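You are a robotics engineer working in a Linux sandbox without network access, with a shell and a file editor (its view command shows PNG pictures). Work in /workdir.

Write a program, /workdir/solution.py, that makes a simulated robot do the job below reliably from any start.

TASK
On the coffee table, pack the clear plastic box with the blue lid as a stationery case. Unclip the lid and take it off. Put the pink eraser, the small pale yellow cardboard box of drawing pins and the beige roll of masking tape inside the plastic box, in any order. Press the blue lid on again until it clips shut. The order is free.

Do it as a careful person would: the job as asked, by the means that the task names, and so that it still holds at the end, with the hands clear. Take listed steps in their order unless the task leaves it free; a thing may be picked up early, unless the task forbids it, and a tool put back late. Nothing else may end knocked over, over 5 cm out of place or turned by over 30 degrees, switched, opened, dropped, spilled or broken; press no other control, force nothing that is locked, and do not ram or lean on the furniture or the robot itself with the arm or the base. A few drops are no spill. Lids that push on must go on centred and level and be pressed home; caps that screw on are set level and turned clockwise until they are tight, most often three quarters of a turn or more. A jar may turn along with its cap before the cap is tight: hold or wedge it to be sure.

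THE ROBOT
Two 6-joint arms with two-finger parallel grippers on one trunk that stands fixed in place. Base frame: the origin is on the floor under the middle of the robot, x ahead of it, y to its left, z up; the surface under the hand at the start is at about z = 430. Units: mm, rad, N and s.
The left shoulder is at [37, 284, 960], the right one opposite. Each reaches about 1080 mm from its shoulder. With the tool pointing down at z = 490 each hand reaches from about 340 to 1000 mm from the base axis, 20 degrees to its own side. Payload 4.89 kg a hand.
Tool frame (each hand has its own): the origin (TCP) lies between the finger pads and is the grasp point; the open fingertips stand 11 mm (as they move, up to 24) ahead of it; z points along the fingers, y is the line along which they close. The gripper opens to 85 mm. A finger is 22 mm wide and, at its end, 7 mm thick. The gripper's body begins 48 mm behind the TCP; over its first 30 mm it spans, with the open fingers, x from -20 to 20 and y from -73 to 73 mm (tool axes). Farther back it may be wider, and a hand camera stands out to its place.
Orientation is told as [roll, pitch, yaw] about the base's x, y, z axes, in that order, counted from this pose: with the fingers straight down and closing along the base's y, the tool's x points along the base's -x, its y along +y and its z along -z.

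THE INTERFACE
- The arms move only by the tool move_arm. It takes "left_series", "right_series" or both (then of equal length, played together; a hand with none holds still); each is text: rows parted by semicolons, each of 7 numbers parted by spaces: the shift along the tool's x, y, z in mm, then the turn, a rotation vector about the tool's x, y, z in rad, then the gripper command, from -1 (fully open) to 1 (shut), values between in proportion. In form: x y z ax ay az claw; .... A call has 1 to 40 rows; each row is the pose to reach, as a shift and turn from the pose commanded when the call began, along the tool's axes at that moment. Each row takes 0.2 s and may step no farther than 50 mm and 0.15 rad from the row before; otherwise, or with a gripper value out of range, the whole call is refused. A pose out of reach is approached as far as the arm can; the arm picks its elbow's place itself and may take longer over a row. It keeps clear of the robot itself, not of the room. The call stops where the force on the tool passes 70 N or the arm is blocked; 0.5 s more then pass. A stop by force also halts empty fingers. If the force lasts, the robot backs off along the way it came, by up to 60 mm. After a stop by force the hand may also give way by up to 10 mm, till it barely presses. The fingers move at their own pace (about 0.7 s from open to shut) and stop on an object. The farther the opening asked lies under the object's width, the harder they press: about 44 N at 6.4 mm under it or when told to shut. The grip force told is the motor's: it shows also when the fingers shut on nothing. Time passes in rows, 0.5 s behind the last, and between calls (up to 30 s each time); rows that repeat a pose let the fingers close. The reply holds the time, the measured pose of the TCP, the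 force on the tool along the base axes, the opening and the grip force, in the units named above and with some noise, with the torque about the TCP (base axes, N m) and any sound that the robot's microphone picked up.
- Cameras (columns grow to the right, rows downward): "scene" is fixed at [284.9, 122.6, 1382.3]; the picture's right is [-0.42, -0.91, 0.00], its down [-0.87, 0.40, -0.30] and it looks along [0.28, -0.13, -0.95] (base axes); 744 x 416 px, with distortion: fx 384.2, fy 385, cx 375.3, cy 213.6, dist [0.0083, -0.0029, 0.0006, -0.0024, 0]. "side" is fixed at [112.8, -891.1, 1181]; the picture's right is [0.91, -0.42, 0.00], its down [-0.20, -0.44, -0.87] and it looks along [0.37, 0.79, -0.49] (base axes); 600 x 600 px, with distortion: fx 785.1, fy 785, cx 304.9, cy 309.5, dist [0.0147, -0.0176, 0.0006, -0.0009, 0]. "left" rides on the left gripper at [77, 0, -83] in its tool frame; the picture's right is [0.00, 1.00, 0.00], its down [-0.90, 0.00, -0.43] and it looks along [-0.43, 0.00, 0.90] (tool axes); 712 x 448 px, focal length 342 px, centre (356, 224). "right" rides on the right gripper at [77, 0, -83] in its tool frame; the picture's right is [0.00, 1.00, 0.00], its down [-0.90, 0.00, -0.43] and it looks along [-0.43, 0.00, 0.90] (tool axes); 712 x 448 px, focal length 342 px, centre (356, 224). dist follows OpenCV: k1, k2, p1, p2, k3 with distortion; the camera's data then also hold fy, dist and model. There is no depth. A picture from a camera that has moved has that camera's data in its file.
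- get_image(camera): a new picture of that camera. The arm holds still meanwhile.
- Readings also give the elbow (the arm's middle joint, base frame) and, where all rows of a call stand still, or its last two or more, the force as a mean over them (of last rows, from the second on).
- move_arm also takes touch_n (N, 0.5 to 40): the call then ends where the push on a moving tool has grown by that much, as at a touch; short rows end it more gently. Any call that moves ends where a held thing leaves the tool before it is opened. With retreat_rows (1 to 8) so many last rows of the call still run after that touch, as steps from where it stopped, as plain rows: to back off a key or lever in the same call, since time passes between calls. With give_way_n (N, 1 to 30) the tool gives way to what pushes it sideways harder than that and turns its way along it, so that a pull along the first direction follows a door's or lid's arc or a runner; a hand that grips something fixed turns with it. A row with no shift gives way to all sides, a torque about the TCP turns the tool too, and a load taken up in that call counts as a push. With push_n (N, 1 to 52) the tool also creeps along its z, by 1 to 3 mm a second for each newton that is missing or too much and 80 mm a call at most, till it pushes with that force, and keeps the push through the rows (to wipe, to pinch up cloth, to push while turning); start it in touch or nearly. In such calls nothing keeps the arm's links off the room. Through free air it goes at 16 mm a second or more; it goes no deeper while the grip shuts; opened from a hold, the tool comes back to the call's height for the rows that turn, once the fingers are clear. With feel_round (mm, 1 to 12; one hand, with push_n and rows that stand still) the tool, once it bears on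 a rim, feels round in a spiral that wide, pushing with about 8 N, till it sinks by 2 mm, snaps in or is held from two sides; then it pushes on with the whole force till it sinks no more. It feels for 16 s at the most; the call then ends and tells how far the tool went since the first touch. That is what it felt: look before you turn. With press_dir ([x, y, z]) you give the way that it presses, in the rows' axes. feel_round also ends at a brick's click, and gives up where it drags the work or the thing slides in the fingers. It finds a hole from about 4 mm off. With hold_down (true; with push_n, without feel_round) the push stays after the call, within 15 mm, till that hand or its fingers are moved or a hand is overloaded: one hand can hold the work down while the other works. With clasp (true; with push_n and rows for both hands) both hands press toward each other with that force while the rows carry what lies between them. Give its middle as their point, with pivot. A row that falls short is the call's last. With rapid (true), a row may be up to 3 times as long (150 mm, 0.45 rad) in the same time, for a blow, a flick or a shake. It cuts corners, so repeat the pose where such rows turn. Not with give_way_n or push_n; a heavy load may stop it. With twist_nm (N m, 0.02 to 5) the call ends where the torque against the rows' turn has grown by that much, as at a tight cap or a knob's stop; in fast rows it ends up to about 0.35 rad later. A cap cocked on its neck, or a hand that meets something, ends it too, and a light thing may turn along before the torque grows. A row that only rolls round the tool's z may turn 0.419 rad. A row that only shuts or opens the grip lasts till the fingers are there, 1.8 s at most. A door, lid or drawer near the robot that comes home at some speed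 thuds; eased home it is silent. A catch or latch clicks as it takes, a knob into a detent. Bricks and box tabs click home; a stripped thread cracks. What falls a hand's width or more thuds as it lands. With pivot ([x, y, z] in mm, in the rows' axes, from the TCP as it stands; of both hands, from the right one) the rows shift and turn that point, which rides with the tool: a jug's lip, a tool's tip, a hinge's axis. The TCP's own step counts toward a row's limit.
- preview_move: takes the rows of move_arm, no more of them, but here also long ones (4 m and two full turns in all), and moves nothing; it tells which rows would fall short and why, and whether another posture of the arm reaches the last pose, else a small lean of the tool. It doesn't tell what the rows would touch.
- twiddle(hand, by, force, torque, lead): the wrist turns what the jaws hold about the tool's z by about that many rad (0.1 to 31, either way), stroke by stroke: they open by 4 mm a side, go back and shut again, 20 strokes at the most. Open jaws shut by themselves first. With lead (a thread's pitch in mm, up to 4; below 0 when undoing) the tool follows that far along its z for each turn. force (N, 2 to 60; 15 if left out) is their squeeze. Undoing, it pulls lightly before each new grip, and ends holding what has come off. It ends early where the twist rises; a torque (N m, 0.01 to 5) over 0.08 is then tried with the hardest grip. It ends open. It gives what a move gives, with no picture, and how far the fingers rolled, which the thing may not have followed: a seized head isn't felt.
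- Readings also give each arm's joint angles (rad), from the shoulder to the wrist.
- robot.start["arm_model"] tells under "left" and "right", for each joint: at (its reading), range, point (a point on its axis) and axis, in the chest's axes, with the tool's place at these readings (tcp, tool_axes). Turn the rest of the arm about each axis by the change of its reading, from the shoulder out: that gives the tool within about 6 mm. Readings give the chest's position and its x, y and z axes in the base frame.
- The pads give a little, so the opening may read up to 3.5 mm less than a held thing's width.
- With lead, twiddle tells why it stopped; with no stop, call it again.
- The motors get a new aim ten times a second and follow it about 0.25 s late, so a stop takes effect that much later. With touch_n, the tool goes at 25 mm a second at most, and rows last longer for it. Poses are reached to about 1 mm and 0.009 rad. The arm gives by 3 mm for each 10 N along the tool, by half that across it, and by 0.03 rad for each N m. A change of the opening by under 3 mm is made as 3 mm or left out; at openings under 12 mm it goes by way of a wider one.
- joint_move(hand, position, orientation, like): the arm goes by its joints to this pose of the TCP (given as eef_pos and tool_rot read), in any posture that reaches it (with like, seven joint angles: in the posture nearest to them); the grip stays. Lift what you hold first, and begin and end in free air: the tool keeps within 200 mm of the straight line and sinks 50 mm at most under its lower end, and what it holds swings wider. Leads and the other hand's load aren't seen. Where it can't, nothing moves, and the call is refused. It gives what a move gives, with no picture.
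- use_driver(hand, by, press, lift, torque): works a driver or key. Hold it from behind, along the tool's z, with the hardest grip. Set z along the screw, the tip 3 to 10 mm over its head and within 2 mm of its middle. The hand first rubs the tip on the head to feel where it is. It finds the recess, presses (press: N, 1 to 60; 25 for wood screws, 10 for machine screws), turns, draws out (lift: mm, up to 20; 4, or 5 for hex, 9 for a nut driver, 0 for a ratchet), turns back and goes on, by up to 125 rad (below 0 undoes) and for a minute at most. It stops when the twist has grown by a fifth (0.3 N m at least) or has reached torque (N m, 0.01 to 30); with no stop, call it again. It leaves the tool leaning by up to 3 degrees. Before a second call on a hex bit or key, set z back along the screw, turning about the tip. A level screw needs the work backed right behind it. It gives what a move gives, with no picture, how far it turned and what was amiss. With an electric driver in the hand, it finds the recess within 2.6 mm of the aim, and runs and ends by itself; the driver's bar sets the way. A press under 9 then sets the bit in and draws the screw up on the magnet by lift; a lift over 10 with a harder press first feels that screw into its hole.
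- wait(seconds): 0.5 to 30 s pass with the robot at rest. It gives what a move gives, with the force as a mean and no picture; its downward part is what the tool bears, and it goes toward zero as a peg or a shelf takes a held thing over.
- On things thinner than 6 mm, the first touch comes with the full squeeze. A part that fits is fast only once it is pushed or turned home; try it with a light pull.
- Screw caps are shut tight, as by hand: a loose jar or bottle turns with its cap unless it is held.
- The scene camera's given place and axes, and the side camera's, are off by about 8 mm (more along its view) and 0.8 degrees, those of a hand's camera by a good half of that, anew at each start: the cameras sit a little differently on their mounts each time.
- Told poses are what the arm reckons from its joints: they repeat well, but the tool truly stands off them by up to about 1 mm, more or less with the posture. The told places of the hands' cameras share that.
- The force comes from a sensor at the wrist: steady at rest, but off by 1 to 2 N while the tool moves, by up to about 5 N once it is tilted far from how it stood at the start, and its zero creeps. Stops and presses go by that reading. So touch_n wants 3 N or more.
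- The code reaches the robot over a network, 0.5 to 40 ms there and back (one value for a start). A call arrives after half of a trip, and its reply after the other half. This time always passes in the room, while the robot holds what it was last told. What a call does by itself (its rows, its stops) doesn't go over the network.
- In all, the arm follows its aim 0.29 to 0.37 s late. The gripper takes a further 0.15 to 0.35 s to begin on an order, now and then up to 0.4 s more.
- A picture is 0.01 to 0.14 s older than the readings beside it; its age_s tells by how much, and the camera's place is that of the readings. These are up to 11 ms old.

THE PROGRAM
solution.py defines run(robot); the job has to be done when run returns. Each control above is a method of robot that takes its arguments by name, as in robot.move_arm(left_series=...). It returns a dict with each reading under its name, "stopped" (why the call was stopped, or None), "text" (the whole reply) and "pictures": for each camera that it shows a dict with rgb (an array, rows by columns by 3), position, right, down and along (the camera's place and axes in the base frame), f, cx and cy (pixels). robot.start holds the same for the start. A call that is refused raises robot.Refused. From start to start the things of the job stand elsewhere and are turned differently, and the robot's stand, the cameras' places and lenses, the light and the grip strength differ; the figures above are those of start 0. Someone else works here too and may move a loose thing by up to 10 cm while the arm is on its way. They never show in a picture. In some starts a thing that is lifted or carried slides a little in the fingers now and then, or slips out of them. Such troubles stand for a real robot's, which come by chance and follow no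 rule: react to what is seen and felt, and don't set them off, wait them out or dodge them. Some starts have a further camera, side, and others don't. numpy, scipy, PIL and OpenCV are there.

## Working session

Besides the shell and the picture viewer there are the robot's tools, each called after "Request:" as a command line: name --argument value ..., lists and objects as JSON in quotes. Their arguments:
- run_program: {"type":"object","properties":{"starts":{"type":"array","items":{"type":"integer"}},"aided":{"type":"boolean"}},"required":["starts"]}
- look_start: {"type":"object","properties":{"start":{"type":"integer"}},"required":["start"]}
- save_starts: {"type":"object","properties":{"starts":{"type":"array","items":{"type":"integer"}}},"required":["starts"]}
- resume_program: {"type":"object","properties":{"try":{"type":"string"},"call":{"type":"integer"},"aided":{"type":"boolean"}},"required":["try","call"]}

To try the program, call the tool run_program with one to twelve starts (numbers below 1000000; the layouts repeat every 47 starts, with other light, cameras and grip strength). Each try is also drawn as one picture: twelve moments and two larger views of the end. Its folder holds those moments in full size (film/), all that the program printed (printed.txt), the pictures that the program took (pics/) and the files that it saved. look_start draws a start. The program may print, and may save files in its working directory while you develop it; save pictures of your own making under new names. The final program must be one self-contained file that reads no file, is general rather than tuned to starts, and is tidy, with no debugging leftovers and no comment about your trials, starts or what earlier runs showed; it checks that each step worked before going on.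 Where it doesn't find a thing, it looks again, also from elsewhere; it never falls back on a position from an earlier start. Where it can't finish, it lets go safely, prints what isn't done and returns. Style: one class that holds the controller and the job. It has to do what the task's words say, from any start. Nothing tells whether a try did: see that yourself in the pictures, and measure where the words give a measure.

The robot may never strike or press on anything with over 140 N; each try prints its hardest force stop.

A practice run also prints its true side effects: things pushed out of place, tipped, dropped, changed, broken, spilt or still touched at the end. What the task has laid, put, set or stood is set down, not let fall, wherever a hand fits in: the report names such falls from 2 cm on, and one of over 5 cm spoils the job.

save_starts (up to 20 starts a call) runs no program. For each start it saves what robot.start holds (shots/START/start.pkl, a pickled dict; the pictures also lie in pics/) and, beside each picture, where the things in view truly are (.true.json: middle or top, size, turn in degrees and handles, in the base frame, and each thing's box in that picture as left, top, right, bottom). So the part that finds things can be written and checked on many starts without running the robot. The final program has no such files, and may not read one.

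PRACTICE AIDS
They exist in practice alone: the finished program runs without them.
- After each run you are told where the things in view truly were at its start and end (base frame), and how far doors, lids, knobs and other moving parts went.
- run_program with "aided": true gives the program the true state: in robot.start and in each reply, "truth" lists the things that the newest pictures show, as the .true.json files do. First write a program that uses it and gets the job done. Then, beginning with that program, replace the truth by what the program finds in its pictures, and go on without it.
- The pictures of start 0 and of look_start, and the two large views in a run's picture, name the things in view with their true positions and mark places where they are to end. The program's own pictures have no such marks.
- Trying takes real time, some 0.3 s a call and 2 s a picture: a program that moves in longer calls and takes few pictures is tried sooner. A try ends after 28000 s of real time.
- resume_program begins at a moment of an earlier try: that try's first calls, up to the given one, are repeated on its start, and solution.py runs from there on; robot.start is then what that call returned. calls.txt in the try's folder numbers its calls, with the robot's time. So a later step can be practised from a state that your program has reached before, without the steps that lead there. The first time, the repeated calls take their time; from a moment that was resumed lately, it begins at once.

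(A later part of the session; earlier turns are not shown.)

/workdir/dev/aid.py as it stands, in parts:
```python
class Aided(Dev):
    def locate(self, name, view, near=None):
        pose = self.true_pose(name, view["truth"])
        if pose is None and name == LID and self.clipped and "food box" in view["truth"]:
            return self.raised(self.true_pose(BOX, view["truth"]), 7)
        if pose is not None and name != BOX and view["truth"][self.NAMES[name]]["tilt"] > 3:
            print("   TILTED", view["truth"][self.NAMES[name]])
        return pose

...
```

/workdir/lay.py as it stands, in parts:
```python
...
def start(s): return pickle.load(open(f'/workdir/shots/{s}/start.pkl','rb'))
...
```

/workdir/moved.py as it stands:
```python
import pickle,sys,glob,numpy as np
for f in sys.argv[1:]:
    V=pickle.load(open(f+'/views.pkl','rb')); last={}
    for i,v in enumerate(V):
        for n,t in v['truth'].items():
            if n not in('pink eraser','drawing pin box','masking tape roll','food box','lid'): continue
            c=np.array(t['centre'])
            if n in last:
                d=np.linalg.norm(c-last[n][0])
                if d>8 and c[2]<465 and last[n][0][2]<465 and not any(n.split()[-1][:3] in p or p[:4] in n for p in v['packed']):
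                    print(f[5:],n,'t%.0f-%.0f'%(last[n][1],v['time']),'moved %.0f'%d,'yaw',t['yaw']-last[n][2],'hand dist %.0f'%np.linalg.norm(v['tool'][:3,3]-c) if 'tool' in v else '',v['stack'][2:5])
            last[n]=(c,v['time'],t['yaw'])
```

View /workdir/runs/023_start46/film.png

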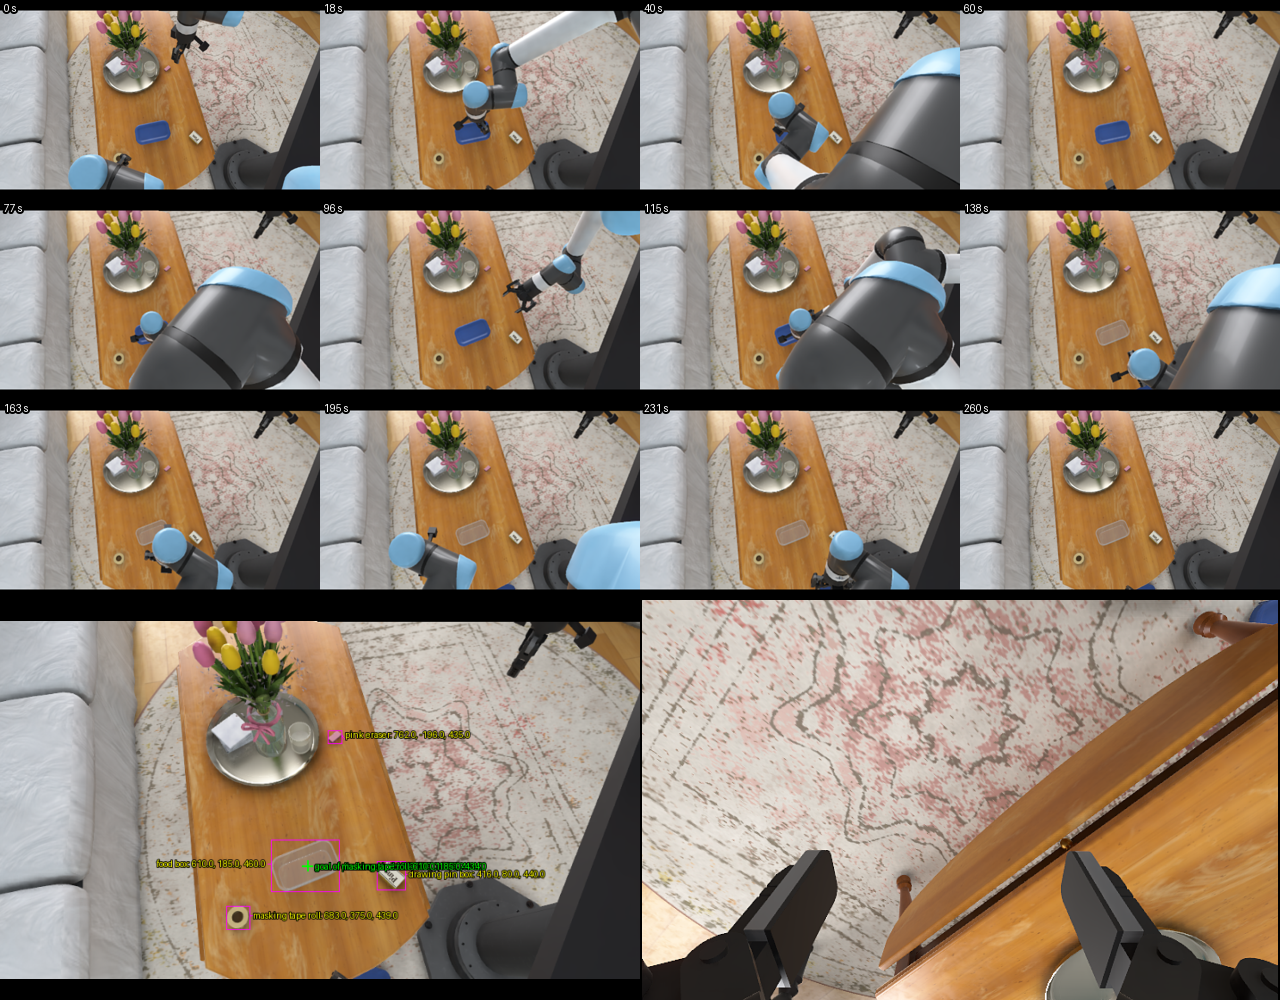

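View /workdir/runs/023_start0/film.png

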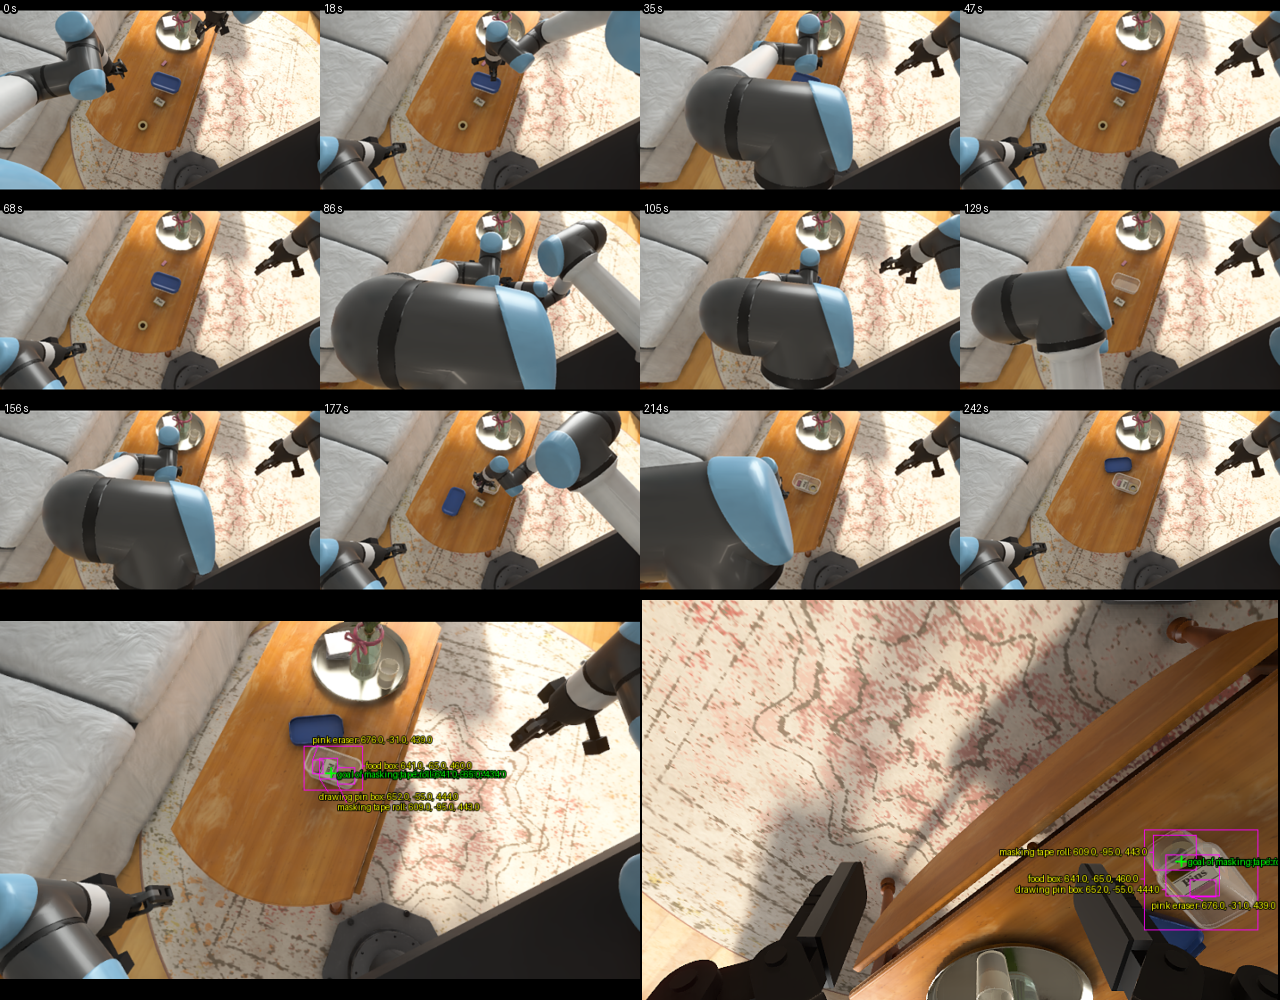

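```bash
cd /workdir && grep -n -B12 -A6 "left the tool" runs/023_start46/calls.txt | cut -c1-260 | head -60; echo ------; grep -n -B8 -A4 "left the tool" runs/023_start0/calls.txt | cut -c1-260 | head -40; echo; cat runs/023_start0/printed.txt | head -20; ls runs/023_start0
```

```text
------

t80 grip right box gap 76.8 43.5
   touch in pinch_lid left left 3.5 [596.3 -50.7 516.5]
t94 grip left lid gap 12.2 43.4
   t96.6 heard: pop
   lid in hand: expected [630.  149.2 533.5] true [630.0, 149.0, 523.0] [511.0, 535.0] 2
   touch in set_down left left 0.6 [617.  101.1 478.5]
t131 grip left masking tape gap 52.1 21.6
t156 after masking tape box [642. -65.] y45 | lid (142 161) y-90 t0 z440-457 | mask (-44 1) y-98 t0 z434-452 | eras (66 -143) y71 t0 z430-441 | box  (2 112) y169 t0 z430-450
t170 grip right eraser gap 19.4 9.9
   touch in put_in right left 0.7 [669.6 -37.4 462.5]
t182 after eraser box [641. -65.] y45 | lid (143 160) y-90 t0 z440-457 | mask (-44 1) y-98 t0 z434-452 | eras (49 -1) y90 t0 z434-445 | box  (3 112) y169 t0 z430-450
t192 grip right box of pins gap 39.5 11.6
   touch in put_in right left 5.8 [648.6 -51.3 471. ]
t206 after box of pins box [641. -65.] y45 | lid (143 160) y-90 t0 z440-457 | mask (-44 1) y-98 t0 z434-452 | eras (49 -1) y90 t0 z434-445 | box  (15 -1) y90 t0 z434-454
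   touch in pinch_lid left left 3.4 [598.  118.2 475.3]
t222 grip left lid gap 12.2 43.7
   t225.1 stopped in row 14 (left hand): the held thing left the tool; the commanded pose is now the measured one
Trying again: the left arm was stopped on its way.
   TILTED {'name': 'lid', 'centre': [794.0, -79.0, 438.0], 'size': [170.0, 98.0, 17.0], 'yaw': -109.0, 'tilt': 180, 'foot_top_z': [430.0, 447.0]}
   TILTED {'name': 'lid', 'centre': [794.0, -79.0, 438.0], 'size': [170.0, 98.0, 17.0], 'yaw': -109.0, 'tilt': 180, 'foot_top_z': [430.0, 447.0]}
calls.txt
film
film.png
pics
printed.txt
solution.py
views.pkl
```

```bash
cd /workdir && head -5 runs/023_start46/calls.txt | cut -c1-300; awk '{print}' runs/023_start46/calls.txt | sed -n 75,100p | cut -c1-220; echo ...; sed -n 128,145p runs/023_start0/calls.txt | cut -c1-220; grep -h "left the tool" runs/0[12]*/printed.txt | wc -l;  grep -B2 "left the tool" runs/0[12]*/printed.txt | cut -c1-170
```

```text
1 1.9 s move_arm
2 4.4 s move_arm
3 4.4 s get_image
4 8.9 s move_arm
5 10.1 s move_arm
75 129.9 s move_arm
76 131.6 s move_arm
77 134.2 s move_arm
78 136.1 s move_arm
79 137.7 s move_arm
80 139.7 s move_arm
81 139.7 s get_image
82 141.0 s move_arm
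83 141.0 s get_image
84 143.6 s move_arm
85 143.6 s get_image
86 145.9 s move_arm
87 145.9 s get_image
88 148.2 s move_arm
89 148.2 s get_image
90 150.5 s move_arm
91 150.5 s get_image
92 154.6 s move_arm
93 155.7 s move_arm
94 155.7 s get_image
95 159.8 s move_arm
96 161.7 s move_arm
97 161.7 s get_image
98 163.2 s move_arm
99 163.2 s get_image
100 164.5 s move_arm
...
128 213.8 s get_image
129 215.1 s move_arm
130 215.1 s get_image
131 216.4 s move_arm
132 219.0 s move_arm
133 220.0 s move_arm
134 221.9 s move_arm
135 225.1 s move_arm
136 226.8 s move_arm
137 228.5 s move_arm
138 230.4 s move_arm
139 230.4 s get_image
140 231.9 s move_arm
141 231.9 s get_image
142 233.1 s move_arm
143 233.1 s get_image
144 234.2 s move_arm
145 234.2 s get_image
11
runs/016_start7/printed.txt-carry left lid gap 12.0 42.7
runs/016_start7/printed.txt-t105 carried box [707. -70.] y45 | lid (60 240) y-180 t1 z515-534 | mask (185 124) y8 t0 z430-448 | eras (74 -139) y52 t0 z430-441 | box  (-10
runs/016_start7/printed.txt:   t109.0 stopped in row 8 (left hand): the held thing left the tool; the commanded pose is now the measured one
--
runs/017_start3/printed.txt-t106 carried box [806. -82.] y45 | lid (1 140) y-180 t0 z516-534 | mask (92 269) y-90 t0 z430-448 | eras (-163 63) y83 t0 z430-441 | box  (-18
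runs/017_start3/printed.txt-carry right masking tape gap 52.1 17.1
runs/017_start3/printed.txt:   t134.2 stopped in row 8 (right hand): the held thing left the tool; the commanded pose is now the measured one
--
runs/018_start3/printed.txt-Trying again: the fingers missed the lid.
runs/018_start3/printed.txt-   touch in pinch_lid right left 3.4 [628.4  12.8 475.3]
runs/018_start3/printed.txt:   t283.3 stopped in row 3 (right hand): the held thing left the tool; the commanded pose is now the measured one
--
runs/018_start7/printed.txt-   t98.5 heard: pop
runs/018_start7/printed.txt-   lid in hand: expected [635.6  55.6 534.6] true [636.0, 56.0, 525.0] [516.0, 535.0] 0
runs/018_start7/printed.txt:   t107.7 stopped in row 13 (left hand): the held thing left the tool; the commanded pose is now the measured one
--
runs/020_start7/printed.txt-== dv -1.5 back 1.2 touch 475.9 
runs/020_start7/printed.txt-   stage 19 backed 1.5   open 0 gap 12.0 z 477.6 [0.4 0.3 0. ] c[638.0, 56.0, 448.0] y-140 t0 z[440.0, 457.0]
runs/020_start7/printed.txt:   t353.9 stopped in row 4 (left hand): the held thing left the tool; the commanded pose is now the measured one
--
runs/021_start46/printed.txt-t118 grip left lid gap 12.2 35.1
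runs/021_start46/printed.txt-   t120.7 heard: pop
runs/021_start46/printed.txt:   t126.9 stopped in row 8 (left hand): the held thing left the tool; the commanded pose is now the measured one
--
runs/023_start0/printed.txt-   touch in pinch_lid left left 3.4 [598.  118.2 475.3]
runs/023_start0/printed.txt-t222 grip left lid gap 12.2 43.7
runs/023_start0/printed.txt:   t225.1 stopped in row 14 (left hand): the held thing left the tool; the commanded pose is now the measured one
--
runs/023_start46/printed.txt-t118 grip left lid gap 12.2 35.1
runs/023_start46/printed.txt-   t120.7 heard: pop
runs/023_start46/printed.txt:   t134.2 stopped in row 8 (left hand): the held thing left the tool; the commanded pose is now the measured one
--
runs/023_start7/printed.txt-   lid in hand: expected [635.9  56.1 534.6] true [636.0, 57.0, 525.0] [517.0, 534.0] 0
runs/023_start7/printed.txt-t133 grip left masking tape gap 51.7 21.4
runs/023_start7/printed.txt:   t134.8 stopped in row 6 (left hand): the held thing left the tool; the commanded pose is now the measured one
--
runs/023_start7/printed.txt-   touch in pinch_lid left left 3.9 [604.8  86.9 475.7]
runs/023_start7/printed.txt-t241 grip left lid gap 12.0 42.6
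runs/023_start7/printed.txt:   t241.9 stopped in row 4 (left hand): the held thing left the tool; the commanded pose is now the measured one
--
runs/023_start9/printed.txt-Trying again: the masking tape has moved.
runs/023_start9/printed.txt-t167 grip left masking tape gap 51.5 16.4
runs/023_start9/printed.txt:   t168.7 stopped in row 7 (left hand): the held thing left the tool; the commanded pose is now the measured one
```

```bash
cd /workdir && cat > ds.py <<'EOF'
"""Dataset of logged views."""
import glob, pickle, numpy as np, cv2
NAMES = {"eraser": "pink eraser", "box of pins": "drawing pin box", "masking tape": "masking tape roll", "box": "food box", "lid": "lid"}
def runs(pat="02[1-9]"):
    return sorted(glob.glob(f"/workdir/runs/{pat}_start*/views.pkl"))
def load(path):
    vs = pickle.load(open(path, "rb"))
    for i, v in enumerate(vs):
        v["id"] = path.split("/")[-2] + ":%d" % i
    return vs
def rgb(v):
    if "rgb" not in v: v["rgb"] = cv2.imdecode(v["png"], 1)
    return v["rgb"]
def get(id):
    r, i = id.split(":"); v = load(f"/workdir/runs/{r}/views.pkl")[int(i)]; rgb(v); return v
def sheet(ims, cols, path="v/m.png", labels=None, scale=1.0):
    ims = [cv2.resize(im, None, fx=scale, fy=scale, interpolation=cv2.INTER_AREA if scale < 1 else cv2.INTER_NEAREST) for im in ims]
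    h = max(i.shape[0] for i in ims); w = max(i.shape[1] for i in ims)
    out = np.zeros((h * ((len(ims) + cols - 1) // cols), w * cols, 3), np.uint8)
    for k, im in enumerate(ims):
        if im.ndim == 2: im = np.dstack([im] * 3)
        im = np.ascontiguousarray(im)
        if labels: cv2.putText(im, labels[k], (2, 11), 0, 0.38, (0, 0, 0), 3); cv2.putText(im, labels[k], (2, 11), 0, 0.38, (255, 255, 0), 1)
        out[k // cols * h:k // cols * h + im.shape[0], k % cols * w:k % cols * w + im.shape[1]] = im
    cv2.imwrite(path, out[..., ::-1])
EOF
python - <<'EOF'
from ds import *
print(len(runs("0*")), len(runs()))
vs=load("/workdir/runs/023_start7/views.pkl")
for v in vs: print(v["id"], v["camera"], "t%.0f"%v["time"], v["stack"][3:7], v.get("load"), [k[:6] for k in v["truth"] if k in NAMES.values()])
EOF
```

```text
41 27
023_start7:0 scene t0 ['run', 'run', '<module>', '_run_code'] None ['food b', 'pink e', 'drawin', 'maskin', 'lid']
023_start7:1 right t0 ['run', 'run', '<module>', '_run_code'] None ['food b', 'pink e', 'drawin', 'maskin', 'lid']
023_start7:2 left t0 ['run', 'run', '<module>', '_run_code'] None ['food b', 'pink e', 'drawin', 'maskin', 'lid']
023_start7:3 side t0 ['run', 'run', '<module>', '_run_code'] None ['food b', 'pink e', 'drawin', 'maskin', 'lid']
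023_start7:4 scene t5 ['persist', 'run', 'run', '<module>'] None ['food b', 'pink e', 'drawin', 'maskin']
023_start7:5 right t10 ['survey', 'persist', 'run', 'run'] None ['food b', 'pink e', 'drawin', 'maskin', 'lid']
023_start7:6 right t15 ['survey', 'persist', 'run', 'run'] None ['food b', 'pink e', 'drawin', 'maskin', 'lid']
023_start7:7 right t20 ['survey', 'persist', 'run', 'run'] None ['food b', 'pink e', 'drawin', 'maskin', 'lid']
023_start7:8 left t32 ['survey', 'persist', 'run', 'run'] None ['food b', 'pink e', 'drawin', 'maskin', 'lid']
023_start7:9 left t36 ['survey', 'persist', 'run', 'run'] None ['food b', 'pink e', 'drawin', 'maskin', 'lid']
023_start7:10 left t41 ['survey', 'persist', 'run', 'run'] None ['food b', 'pink e', 'drawin', 'maskin', 'lid']
023_start7:11 left t43 ['survey', 'persist', 'run', 'run'] None ['food b', 'pink e', 'drawin', 'maskin', 'lid']
023_start7:12 right t49 ['survey', 'persist', 'run', 'run'] None ['food b', 'pink e', 'drawin', 'maskin', 'lid']
023_start7:13 right t52 ['survey', 'persist', 'run', 'run'] None ['food b', 'pink e', 'drawin', 'maskin', 'lid']
023_start7:14 right t54 ['survey', 'persist', 'run', 'run'] None ['food b', 'pink e', 'drawin', 'maskin', 'lid']
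023_start7:15 right t56 ['survey', 'persist', 'run', 'run'] None ['food b', 'pink e', 'drawin', 'maskin', 'lid']
023_start7:16 right t58 ['survey', 'persist', 'run', 'run'] None ['food b', 'pink e', 'drawin', 'maskin', 'lid']
023_start7:17 left t63 ['survey', 'persist', 'run', 'run'] None ['food b', 'pink e', 'drawin', 'maskin', 'lid']
023_start7:18 left t66 ['inspect:lid', 'take_lid_off', 'persist', 'run'] None ['food b', 'pink e', 'drawin', 'maskin', 'lid']
023_start7:19 right t75 ['hold_box', 'unclip', 'take_lid_off', 'persist'] None ['food b', 'pink e', 'drawin', 'maskin', 'lid']
023_start7:20 left t87 ['close_in', 'pinch_lid', 'unclip', 'take_lid_off'] None ['food b', 'pink e', 'drawin', 'maskin', 'lid']
023_start7:21 left t88 ['close_in', 'pinch_lid', 'unclip', 'take_lid_off'] None ['food b', 'pink e', 'drawin', 'maskin', 'lid']
023_start7:22 left t111 ['check_lid_in_hand', 'set_down', 'take_lid_off', 'persist'] lid ['food b', 'pink e', 'drawin', 'maskin', 'lid']
023_start7:23 left t121 ['inspect:lid', 'take_lid_off', 'take_lid_off', 'persist'] None ['food b', 'pink e', 'drawin', 'maskin', 'lid']
023_start7:24 left t127 ['close_in', 'pick', 'pack', 'persist'] None ['food b', 'pink e', 'drawin', 'maskin', 'lid']
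023_start7:25 left t128 ['close_in', 'pick', 'pack', 'persist'] None ['food b', 'pink e', 'drawin', 'maskin', 'lid']
023_start7:26 left t140 ['search:masking tape', 'pack', 'persist', 'run'] None ['food b', 'pink e', 'drawin', 'maskin', 'lid']
023_start7:27 left t141 ['close_in', 'pick', 'pack', 'persist'] None ['food b', 'pink e', 'drawin', 'maskin', 'lid']
023_start7:28 left t143 ['close_in', 'pick', 'pack', 'persist'] None ['food b', 'pink e', 'drawin', 'maskin', 'lid']
023_start7:29 left t151 ['put_in', 'put_in', 'pack', 'persist'] masking tape ['food b', 'pink e', 'drawin', 'maskin', 'lid']
023_start7:30 left t172 ['pack', 'persist', 'run', 'run'] None ['food b', 'pink e', 'drawin', 'maskin', 'lid']
023_start7:31 right t180 ['close_in', 'pick', 'pack', 'persist'] None ['food b', 'pink e', 'drawin', 'maskin', 'lid']
023_start7:32 right t182 ['close_in', 'pick', 'pack', 'persist'] None ['food b', 'pink e', 'drawin', 'maskin', 'lid']
023_start7:33 right t189 ['put_in', 'put_in', 'pack', 'persist'] eraser ['food b', 'pink e', 'drawin', 'maskin', 'lid']
023_start7:34 right t199 ['pack', 'persist', 'run', 'run'] None ['food b', 'pink e', 'drawin', 'maskin', 'lid']
023_start7:35 left t208 ['close_in', 'pick', 'pack', 'persist'] None ['food b', 'pink e', 'drawin', 'maskin', 'lid']
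023_start7:36 left t210 ['close_in', 'pick', 'pack', 'persist'] None ['food b', 'pink e', 'drawin', 'maskin', 'lid']
023_start7:37 left t218 ['put_in', 'put_in', 'pack', 'persist'] box of pins ['food b', 'pink e', 'drawin', 'maskin', 'lid']
023_start7:38 left t227 ['pack', 'persist', 'run', 'run'] None ['food b', 'pink e', 'drawin', 'maskin', 'lid']
023_start7:39 left t229 ['inspect:lid', 'shut_box', 'persist', 'run'] None ['food b', 'pink e', 'drawin', 'maskin', 'lid']
023_start7:40 left t232 ['close_in', 'pinch_lid', 'lay_lid_on', 'shut_box'] None ['food b', 'pink e', 'drawin', 'maskin', 'lid']
023_start7:41 left t234 ['close_in', 'pinch_lid', 'lay_lid_on', 'shut_box'] None ['food b', 'pink e', 'drawin', 'maskin', 'lid']
023_start7:42 left t247 ['search:lid', 'inspect:lid', 'shut_box', 'persist'] None ['food b', 'pink e', 'drawin', 'maskin', 'lid']
023_start7:43 left t249 ['inspect:lid', 'shut_box', 'persist', 'run'] None ['food b', 'pink e', 'drawin', 'maskin', 'lid']
023_start7:44 left t250 ['close_in', 'pinch_lid', 'lay_lid_on', 'shut_box'] None ['food b', 'pink e', 'drawin', 'maskin', 'lid']
023_start7:45 left t251 ['close_in', 'pinch_lid', 'lay_lid_on', 'shut_box'] None ['food b', 'pink e', 'drawin', 'maskin', 'lid']
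023_start7:46 left t262 ['lay_lid_on', 'shut_box', 'persist', 'run'] lid ['food b', 'pink e', 'drawin', 'maskin', 'lid']
023_start7:47 left t262 ['check_lid_in_hand', 'lay_lid_on', 'shut_box', 'persist'] lid ['food b', 'pink e', 'drawin', 'maskin', 'lid']
023_start7:48 left t281 ['inspect:lid', 'shut_box', 'persist', 'run'] None ['food b', 'pink e', 'drawin', 'maskin', 'lid']
023_start7:49 left t283 ['close_in', 'press_lid', 'press_lid', 'shut_box'] None ['food b', 'pink e', 'drawin', 'maskin', 'lid']
023_start7:50 left t298 ['inspect:lid', 'return_box', 'persist', 'run'] None ['food b', 'pink e', 'drawin', 'maskin', 'lid']
```

```bash
cd /workdir && python - <<'EOF'
from ds import *
vs=load("/workdir/runs/023_start7/views.pkl")
ids=[18,19,21,22,25,29,32,33,36,37,38,46]
sheet([rgb(vs[i]) for i in ids],3,labels=[vs[i]["id"] for i in ids],scale=0.8)
EOF
```

```text
(no output)
```

View /workdir/v/m.png

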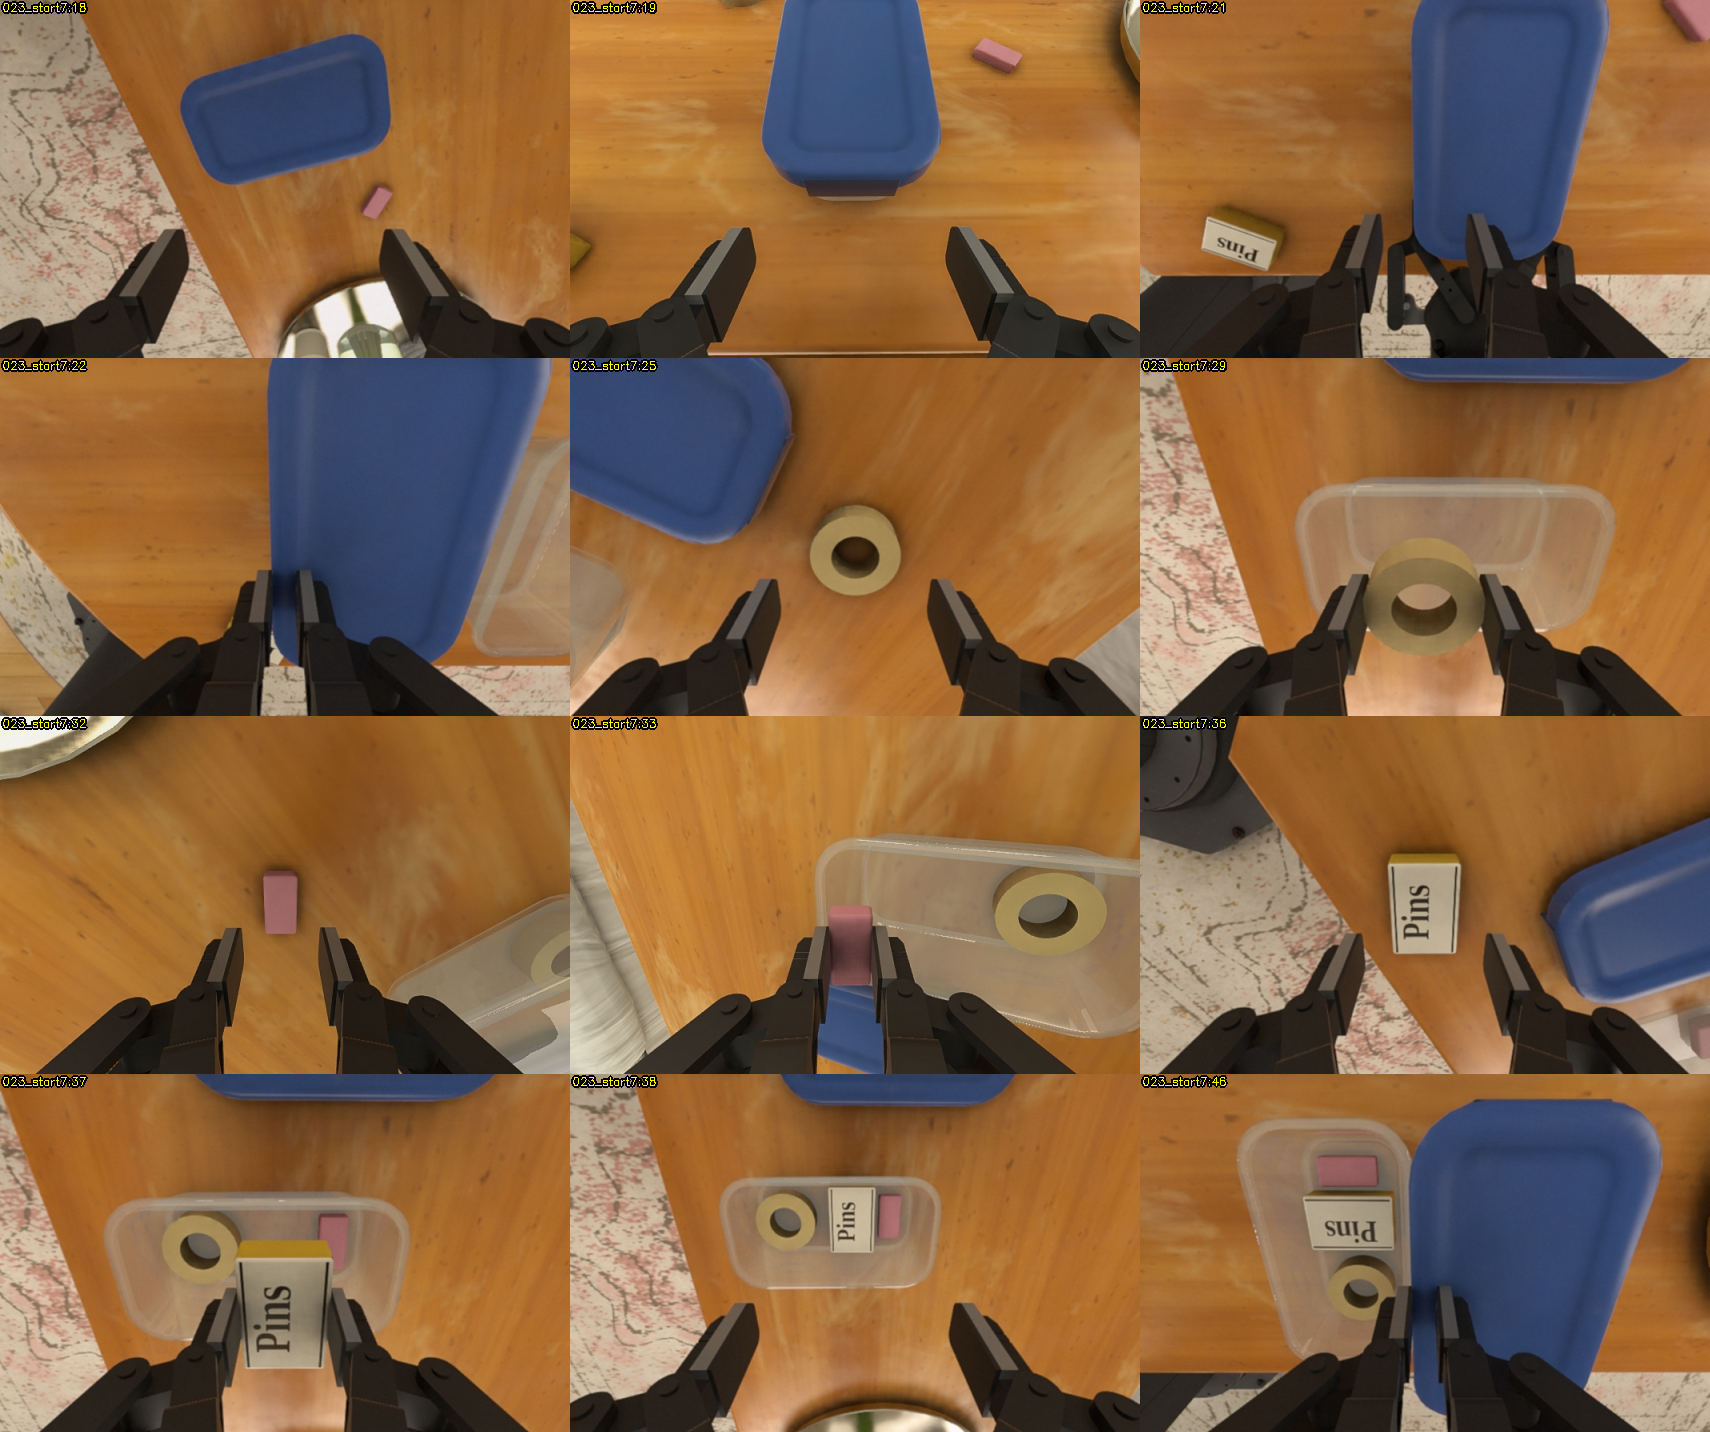

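```bash
cd /workdir && python - <<'EOF'
from lay import *
import numpy as np, collections
c=collections.defaultdict(list)
for s in range(60):
    st=start(s)
    for k,p in st["pictures"].items():
        c[k].append((p["rgb"].shape[:2], round(p["f"],1), p.get("fy"), p["cx"], p["cy"], p.get("model"), tuple(p.get("dist",()))))
for k,v in c.items():
    print(k,len(v),set(x[0] for x in v), set(x[5] for x in v), "f",min(x[1] for x in v),max(x[1] for x in v))
    for x in v[:3]: print("   ",x)
print(start(0)["pictures"]["left"].keys())
EOF
python moved.py runs/02[1-3]_start* 2>&1 | head -60
```

```text
scene 60 {(416, 744)} {'radial'} f 283.8 562.6
    ((416, 744), 384.2, 385.0, 375.3, 213.6, 'radial', (np.float64(0.0083), np.float64(-0.0029), np.float64(0.0006), np.float64(-0.0024), np.float64(0.0)))
    ((416, 744), 562.6, 563.8, 375.3, 213.6, 'radial', (np.float64(0.0083), np.float64(-0.0029), np.float64(0.0006), np.float64(-0.0024), np.float64(0.0)))
    ((416, 744), 429.5, 430.4, 375.3, 213.6, 'radial', (np.float64(0.0083), np.float64(-0.0029), np.float64(0.0006), np.float64(-0.0024), np.float64(0.0)))
right 60 {(448, 712)} {None} f 342.0 342.0
    ((448, 712), 342.0, None, 356.0, 224.0, None, ())
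    ((448, 712), 342.0, None, 356.0, 224.0, None, ())
    ((448, 712), 342.0, None, 356.0, 224.0, None, ())
left 60 {(448, 712)} {None} f 342.0 342.0
    ((448, 712), 342.0, None, 356.0, 224.0, None, ())
    ((448, 712), 342.0, None, 356.0, 224.0, None, ())
    ((448, 712), 342.0, None, 356.0, 224.0, None, ())
side 60 {(600, 600)} {'radial'} f 506.9 817.8
    ((600, 600), 785.1, 785.0, 304.9, 309.5, 'radial', (np.float64(0.0147), np.float64(-0.0176), np.float64(0.0006), np.float64(-0.0009), np.float64(0.0)))
    ((600, 600), 736.2, 736.1, 304.9, 309.5, 'radial', (np.float64(0.0147), np.float64(-0.0176), np.float64(0.0006), np.float64(-0.0009), np.float64(0.0)))
    ((600, 600), 571.7, 571.6, 304.9, 309.5, 'radial', (np.float64(0.0147), np.float64(-0.0176), np.float64(0.0006), np.float64(-0.0009), np.float64(0.0)))
dict_keys(['position', 'right', 'down', 'along', 'f', 'cx', 'cy', 'age_s', 'rgb'])
021_start29 food box t73-89 moved 15 yaw -20.0 hand dist 181 ['look_at', 'inspect:lid', 'take_lid_off']
021_start29 drawing pin box t228-230 moved 52 yaw 0.0 hand dist 84 ['confirm:box of pins', 'close_in', 'pick']
021_start29 drawing pin box t230-233 moved 44 yaw 2.0 hand dist 138 ['confirm:box of pins', 'close_in', 'pick']
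021_start34 masking tape roll t123-125 moved 22 yaw 0.0 hand dist 64 ['confirm:masking tape', 'close_in', 'pick']
021_start34 masking tape roll t125-128 moved 77 yaw -3.0 hand dist 147 ['confirm:masking tape', 'close_in', 'pick']
021_start5 masking tape roll t137-162 moved 95 yaw 0.0 hand dist 128 ['confirm:masking tape', 'close_in', 'pick']
021_start8 food box t85-101 moved 25 yaw 0.0 hand dist 181 ['look_at', 'inspect:lid', 'take_lid_off']
022_start30 pink eraser t166-186 moved 77 yaw -64.0 hand dist 131 ['confirm:eraser', 'close_in', 'pick']
022_start30 drawing pin box t216-218 moved 37 yaw 0.0 hand dist 75 ['confirm:box of pins', 'close_in', 'pick']
022_start30 drawing pin box t218-221 moved 54 yaw -1.0 hand dist 141 ['confirm:box of pins', 'close_in', 'pick']
022_start33 pink eraser t170-172 moved 42 yaw 0.0 hand dist 80 ['confirm:eraser', 'close_in', 'pick']
022_start33 pink eraser t172-175 moved 54 yaw 1.0 hand dist 155 ['confirm:eraser', 'close_in', 'pick']
022_start37 masking tape roll t132-134 moved 59 yaw -1.0 hand dist 92 ['confirm:masking tape', 'close_in', 'pick']
022_start37 masking tape roll t134-138 moved 14 yaw 0.0 hand dist 129 ['confirm:masking tape', 'close_in', 'pick']
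022_start41 pink eraser t172-192 moved 59 yaw -37.0 hand dist 135 ['confirm:eraser', 'close_in', 'pick']
022_start76 food box t75-89 moved 14 yaw -20.0 hand dist 181 ['look_at', 'inspect:lid', 'take_lid_off']
023_start0 lid t215-230 moved 282 yaw -64.0 hand dist 276 ['look_at', 'search:lid', 'inspect:lid']
023_start33 pink eraser t174-175 moved 45 yaw 2.0 hand dist 82 ['confirm:eraser', 'close_in', 'pick']
023_start33 pink eraser t175-179 moved 18 yaw 0.0 hand dist 139 ['confirm:eraser', 'close_in', 'pick']
023_start36 drawing pin box t58-92 moved 122 yaw 32.0 hand dist 239 ['confirm:lid', 'hold_box', 'shift_box']
023_start36 food box t92-107 moved 88 yaw 0.0 hand dist 182 ['look_at', 'inspect:lid', 'take_lid_off']
023_start7 masking tape roll t128-140 moved 10 yaw -2.0 hand dist 267 ['look_at', 'search:masking tape', 'pack']
023_start9 food box t77-94 moved 117 yaw 0.0 hand dist 182 ['look_at', 'inspect:lid', 'take_lid_off']
023_start9 masking tape roll t154-156 moved 35 yaw 2.0 hand dist 72 ['confirm:masking tape', 'close_in', 'pick']
023_start9 masking tape roll t156-159 moved 49 yaw 1.0 hand dist 136 ['confirm:masking tape', 'close_in', 'pick']
023_start9 masking tape roll t162-173 moved 9 yaw 7.0 hand dist 262 ['look_at', 'search:masking tape', 'pack']
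023_start9 drawing pin box t235-257 moved 30 yaw 0.0 hand dist 130 ['confirm:box of pins', 'close_in', 'pick']
```

```bash
cd /workdir && python - <<'EOF'
from ds import *
ims=[];lab=[]
for r in runs():
    vs=load(r)
    v=[v for v in vs if v["load"]=="masking tape"] if False else [v for v in vs if v.get("load")=="box of pins"]
    if v: ims.append(rgb(v[-1])); lab.append(v[-1]["id"])
sheet(ims[:24],4,labels=lab,scale=0.6)
EOF
```

```text
(no output)
```

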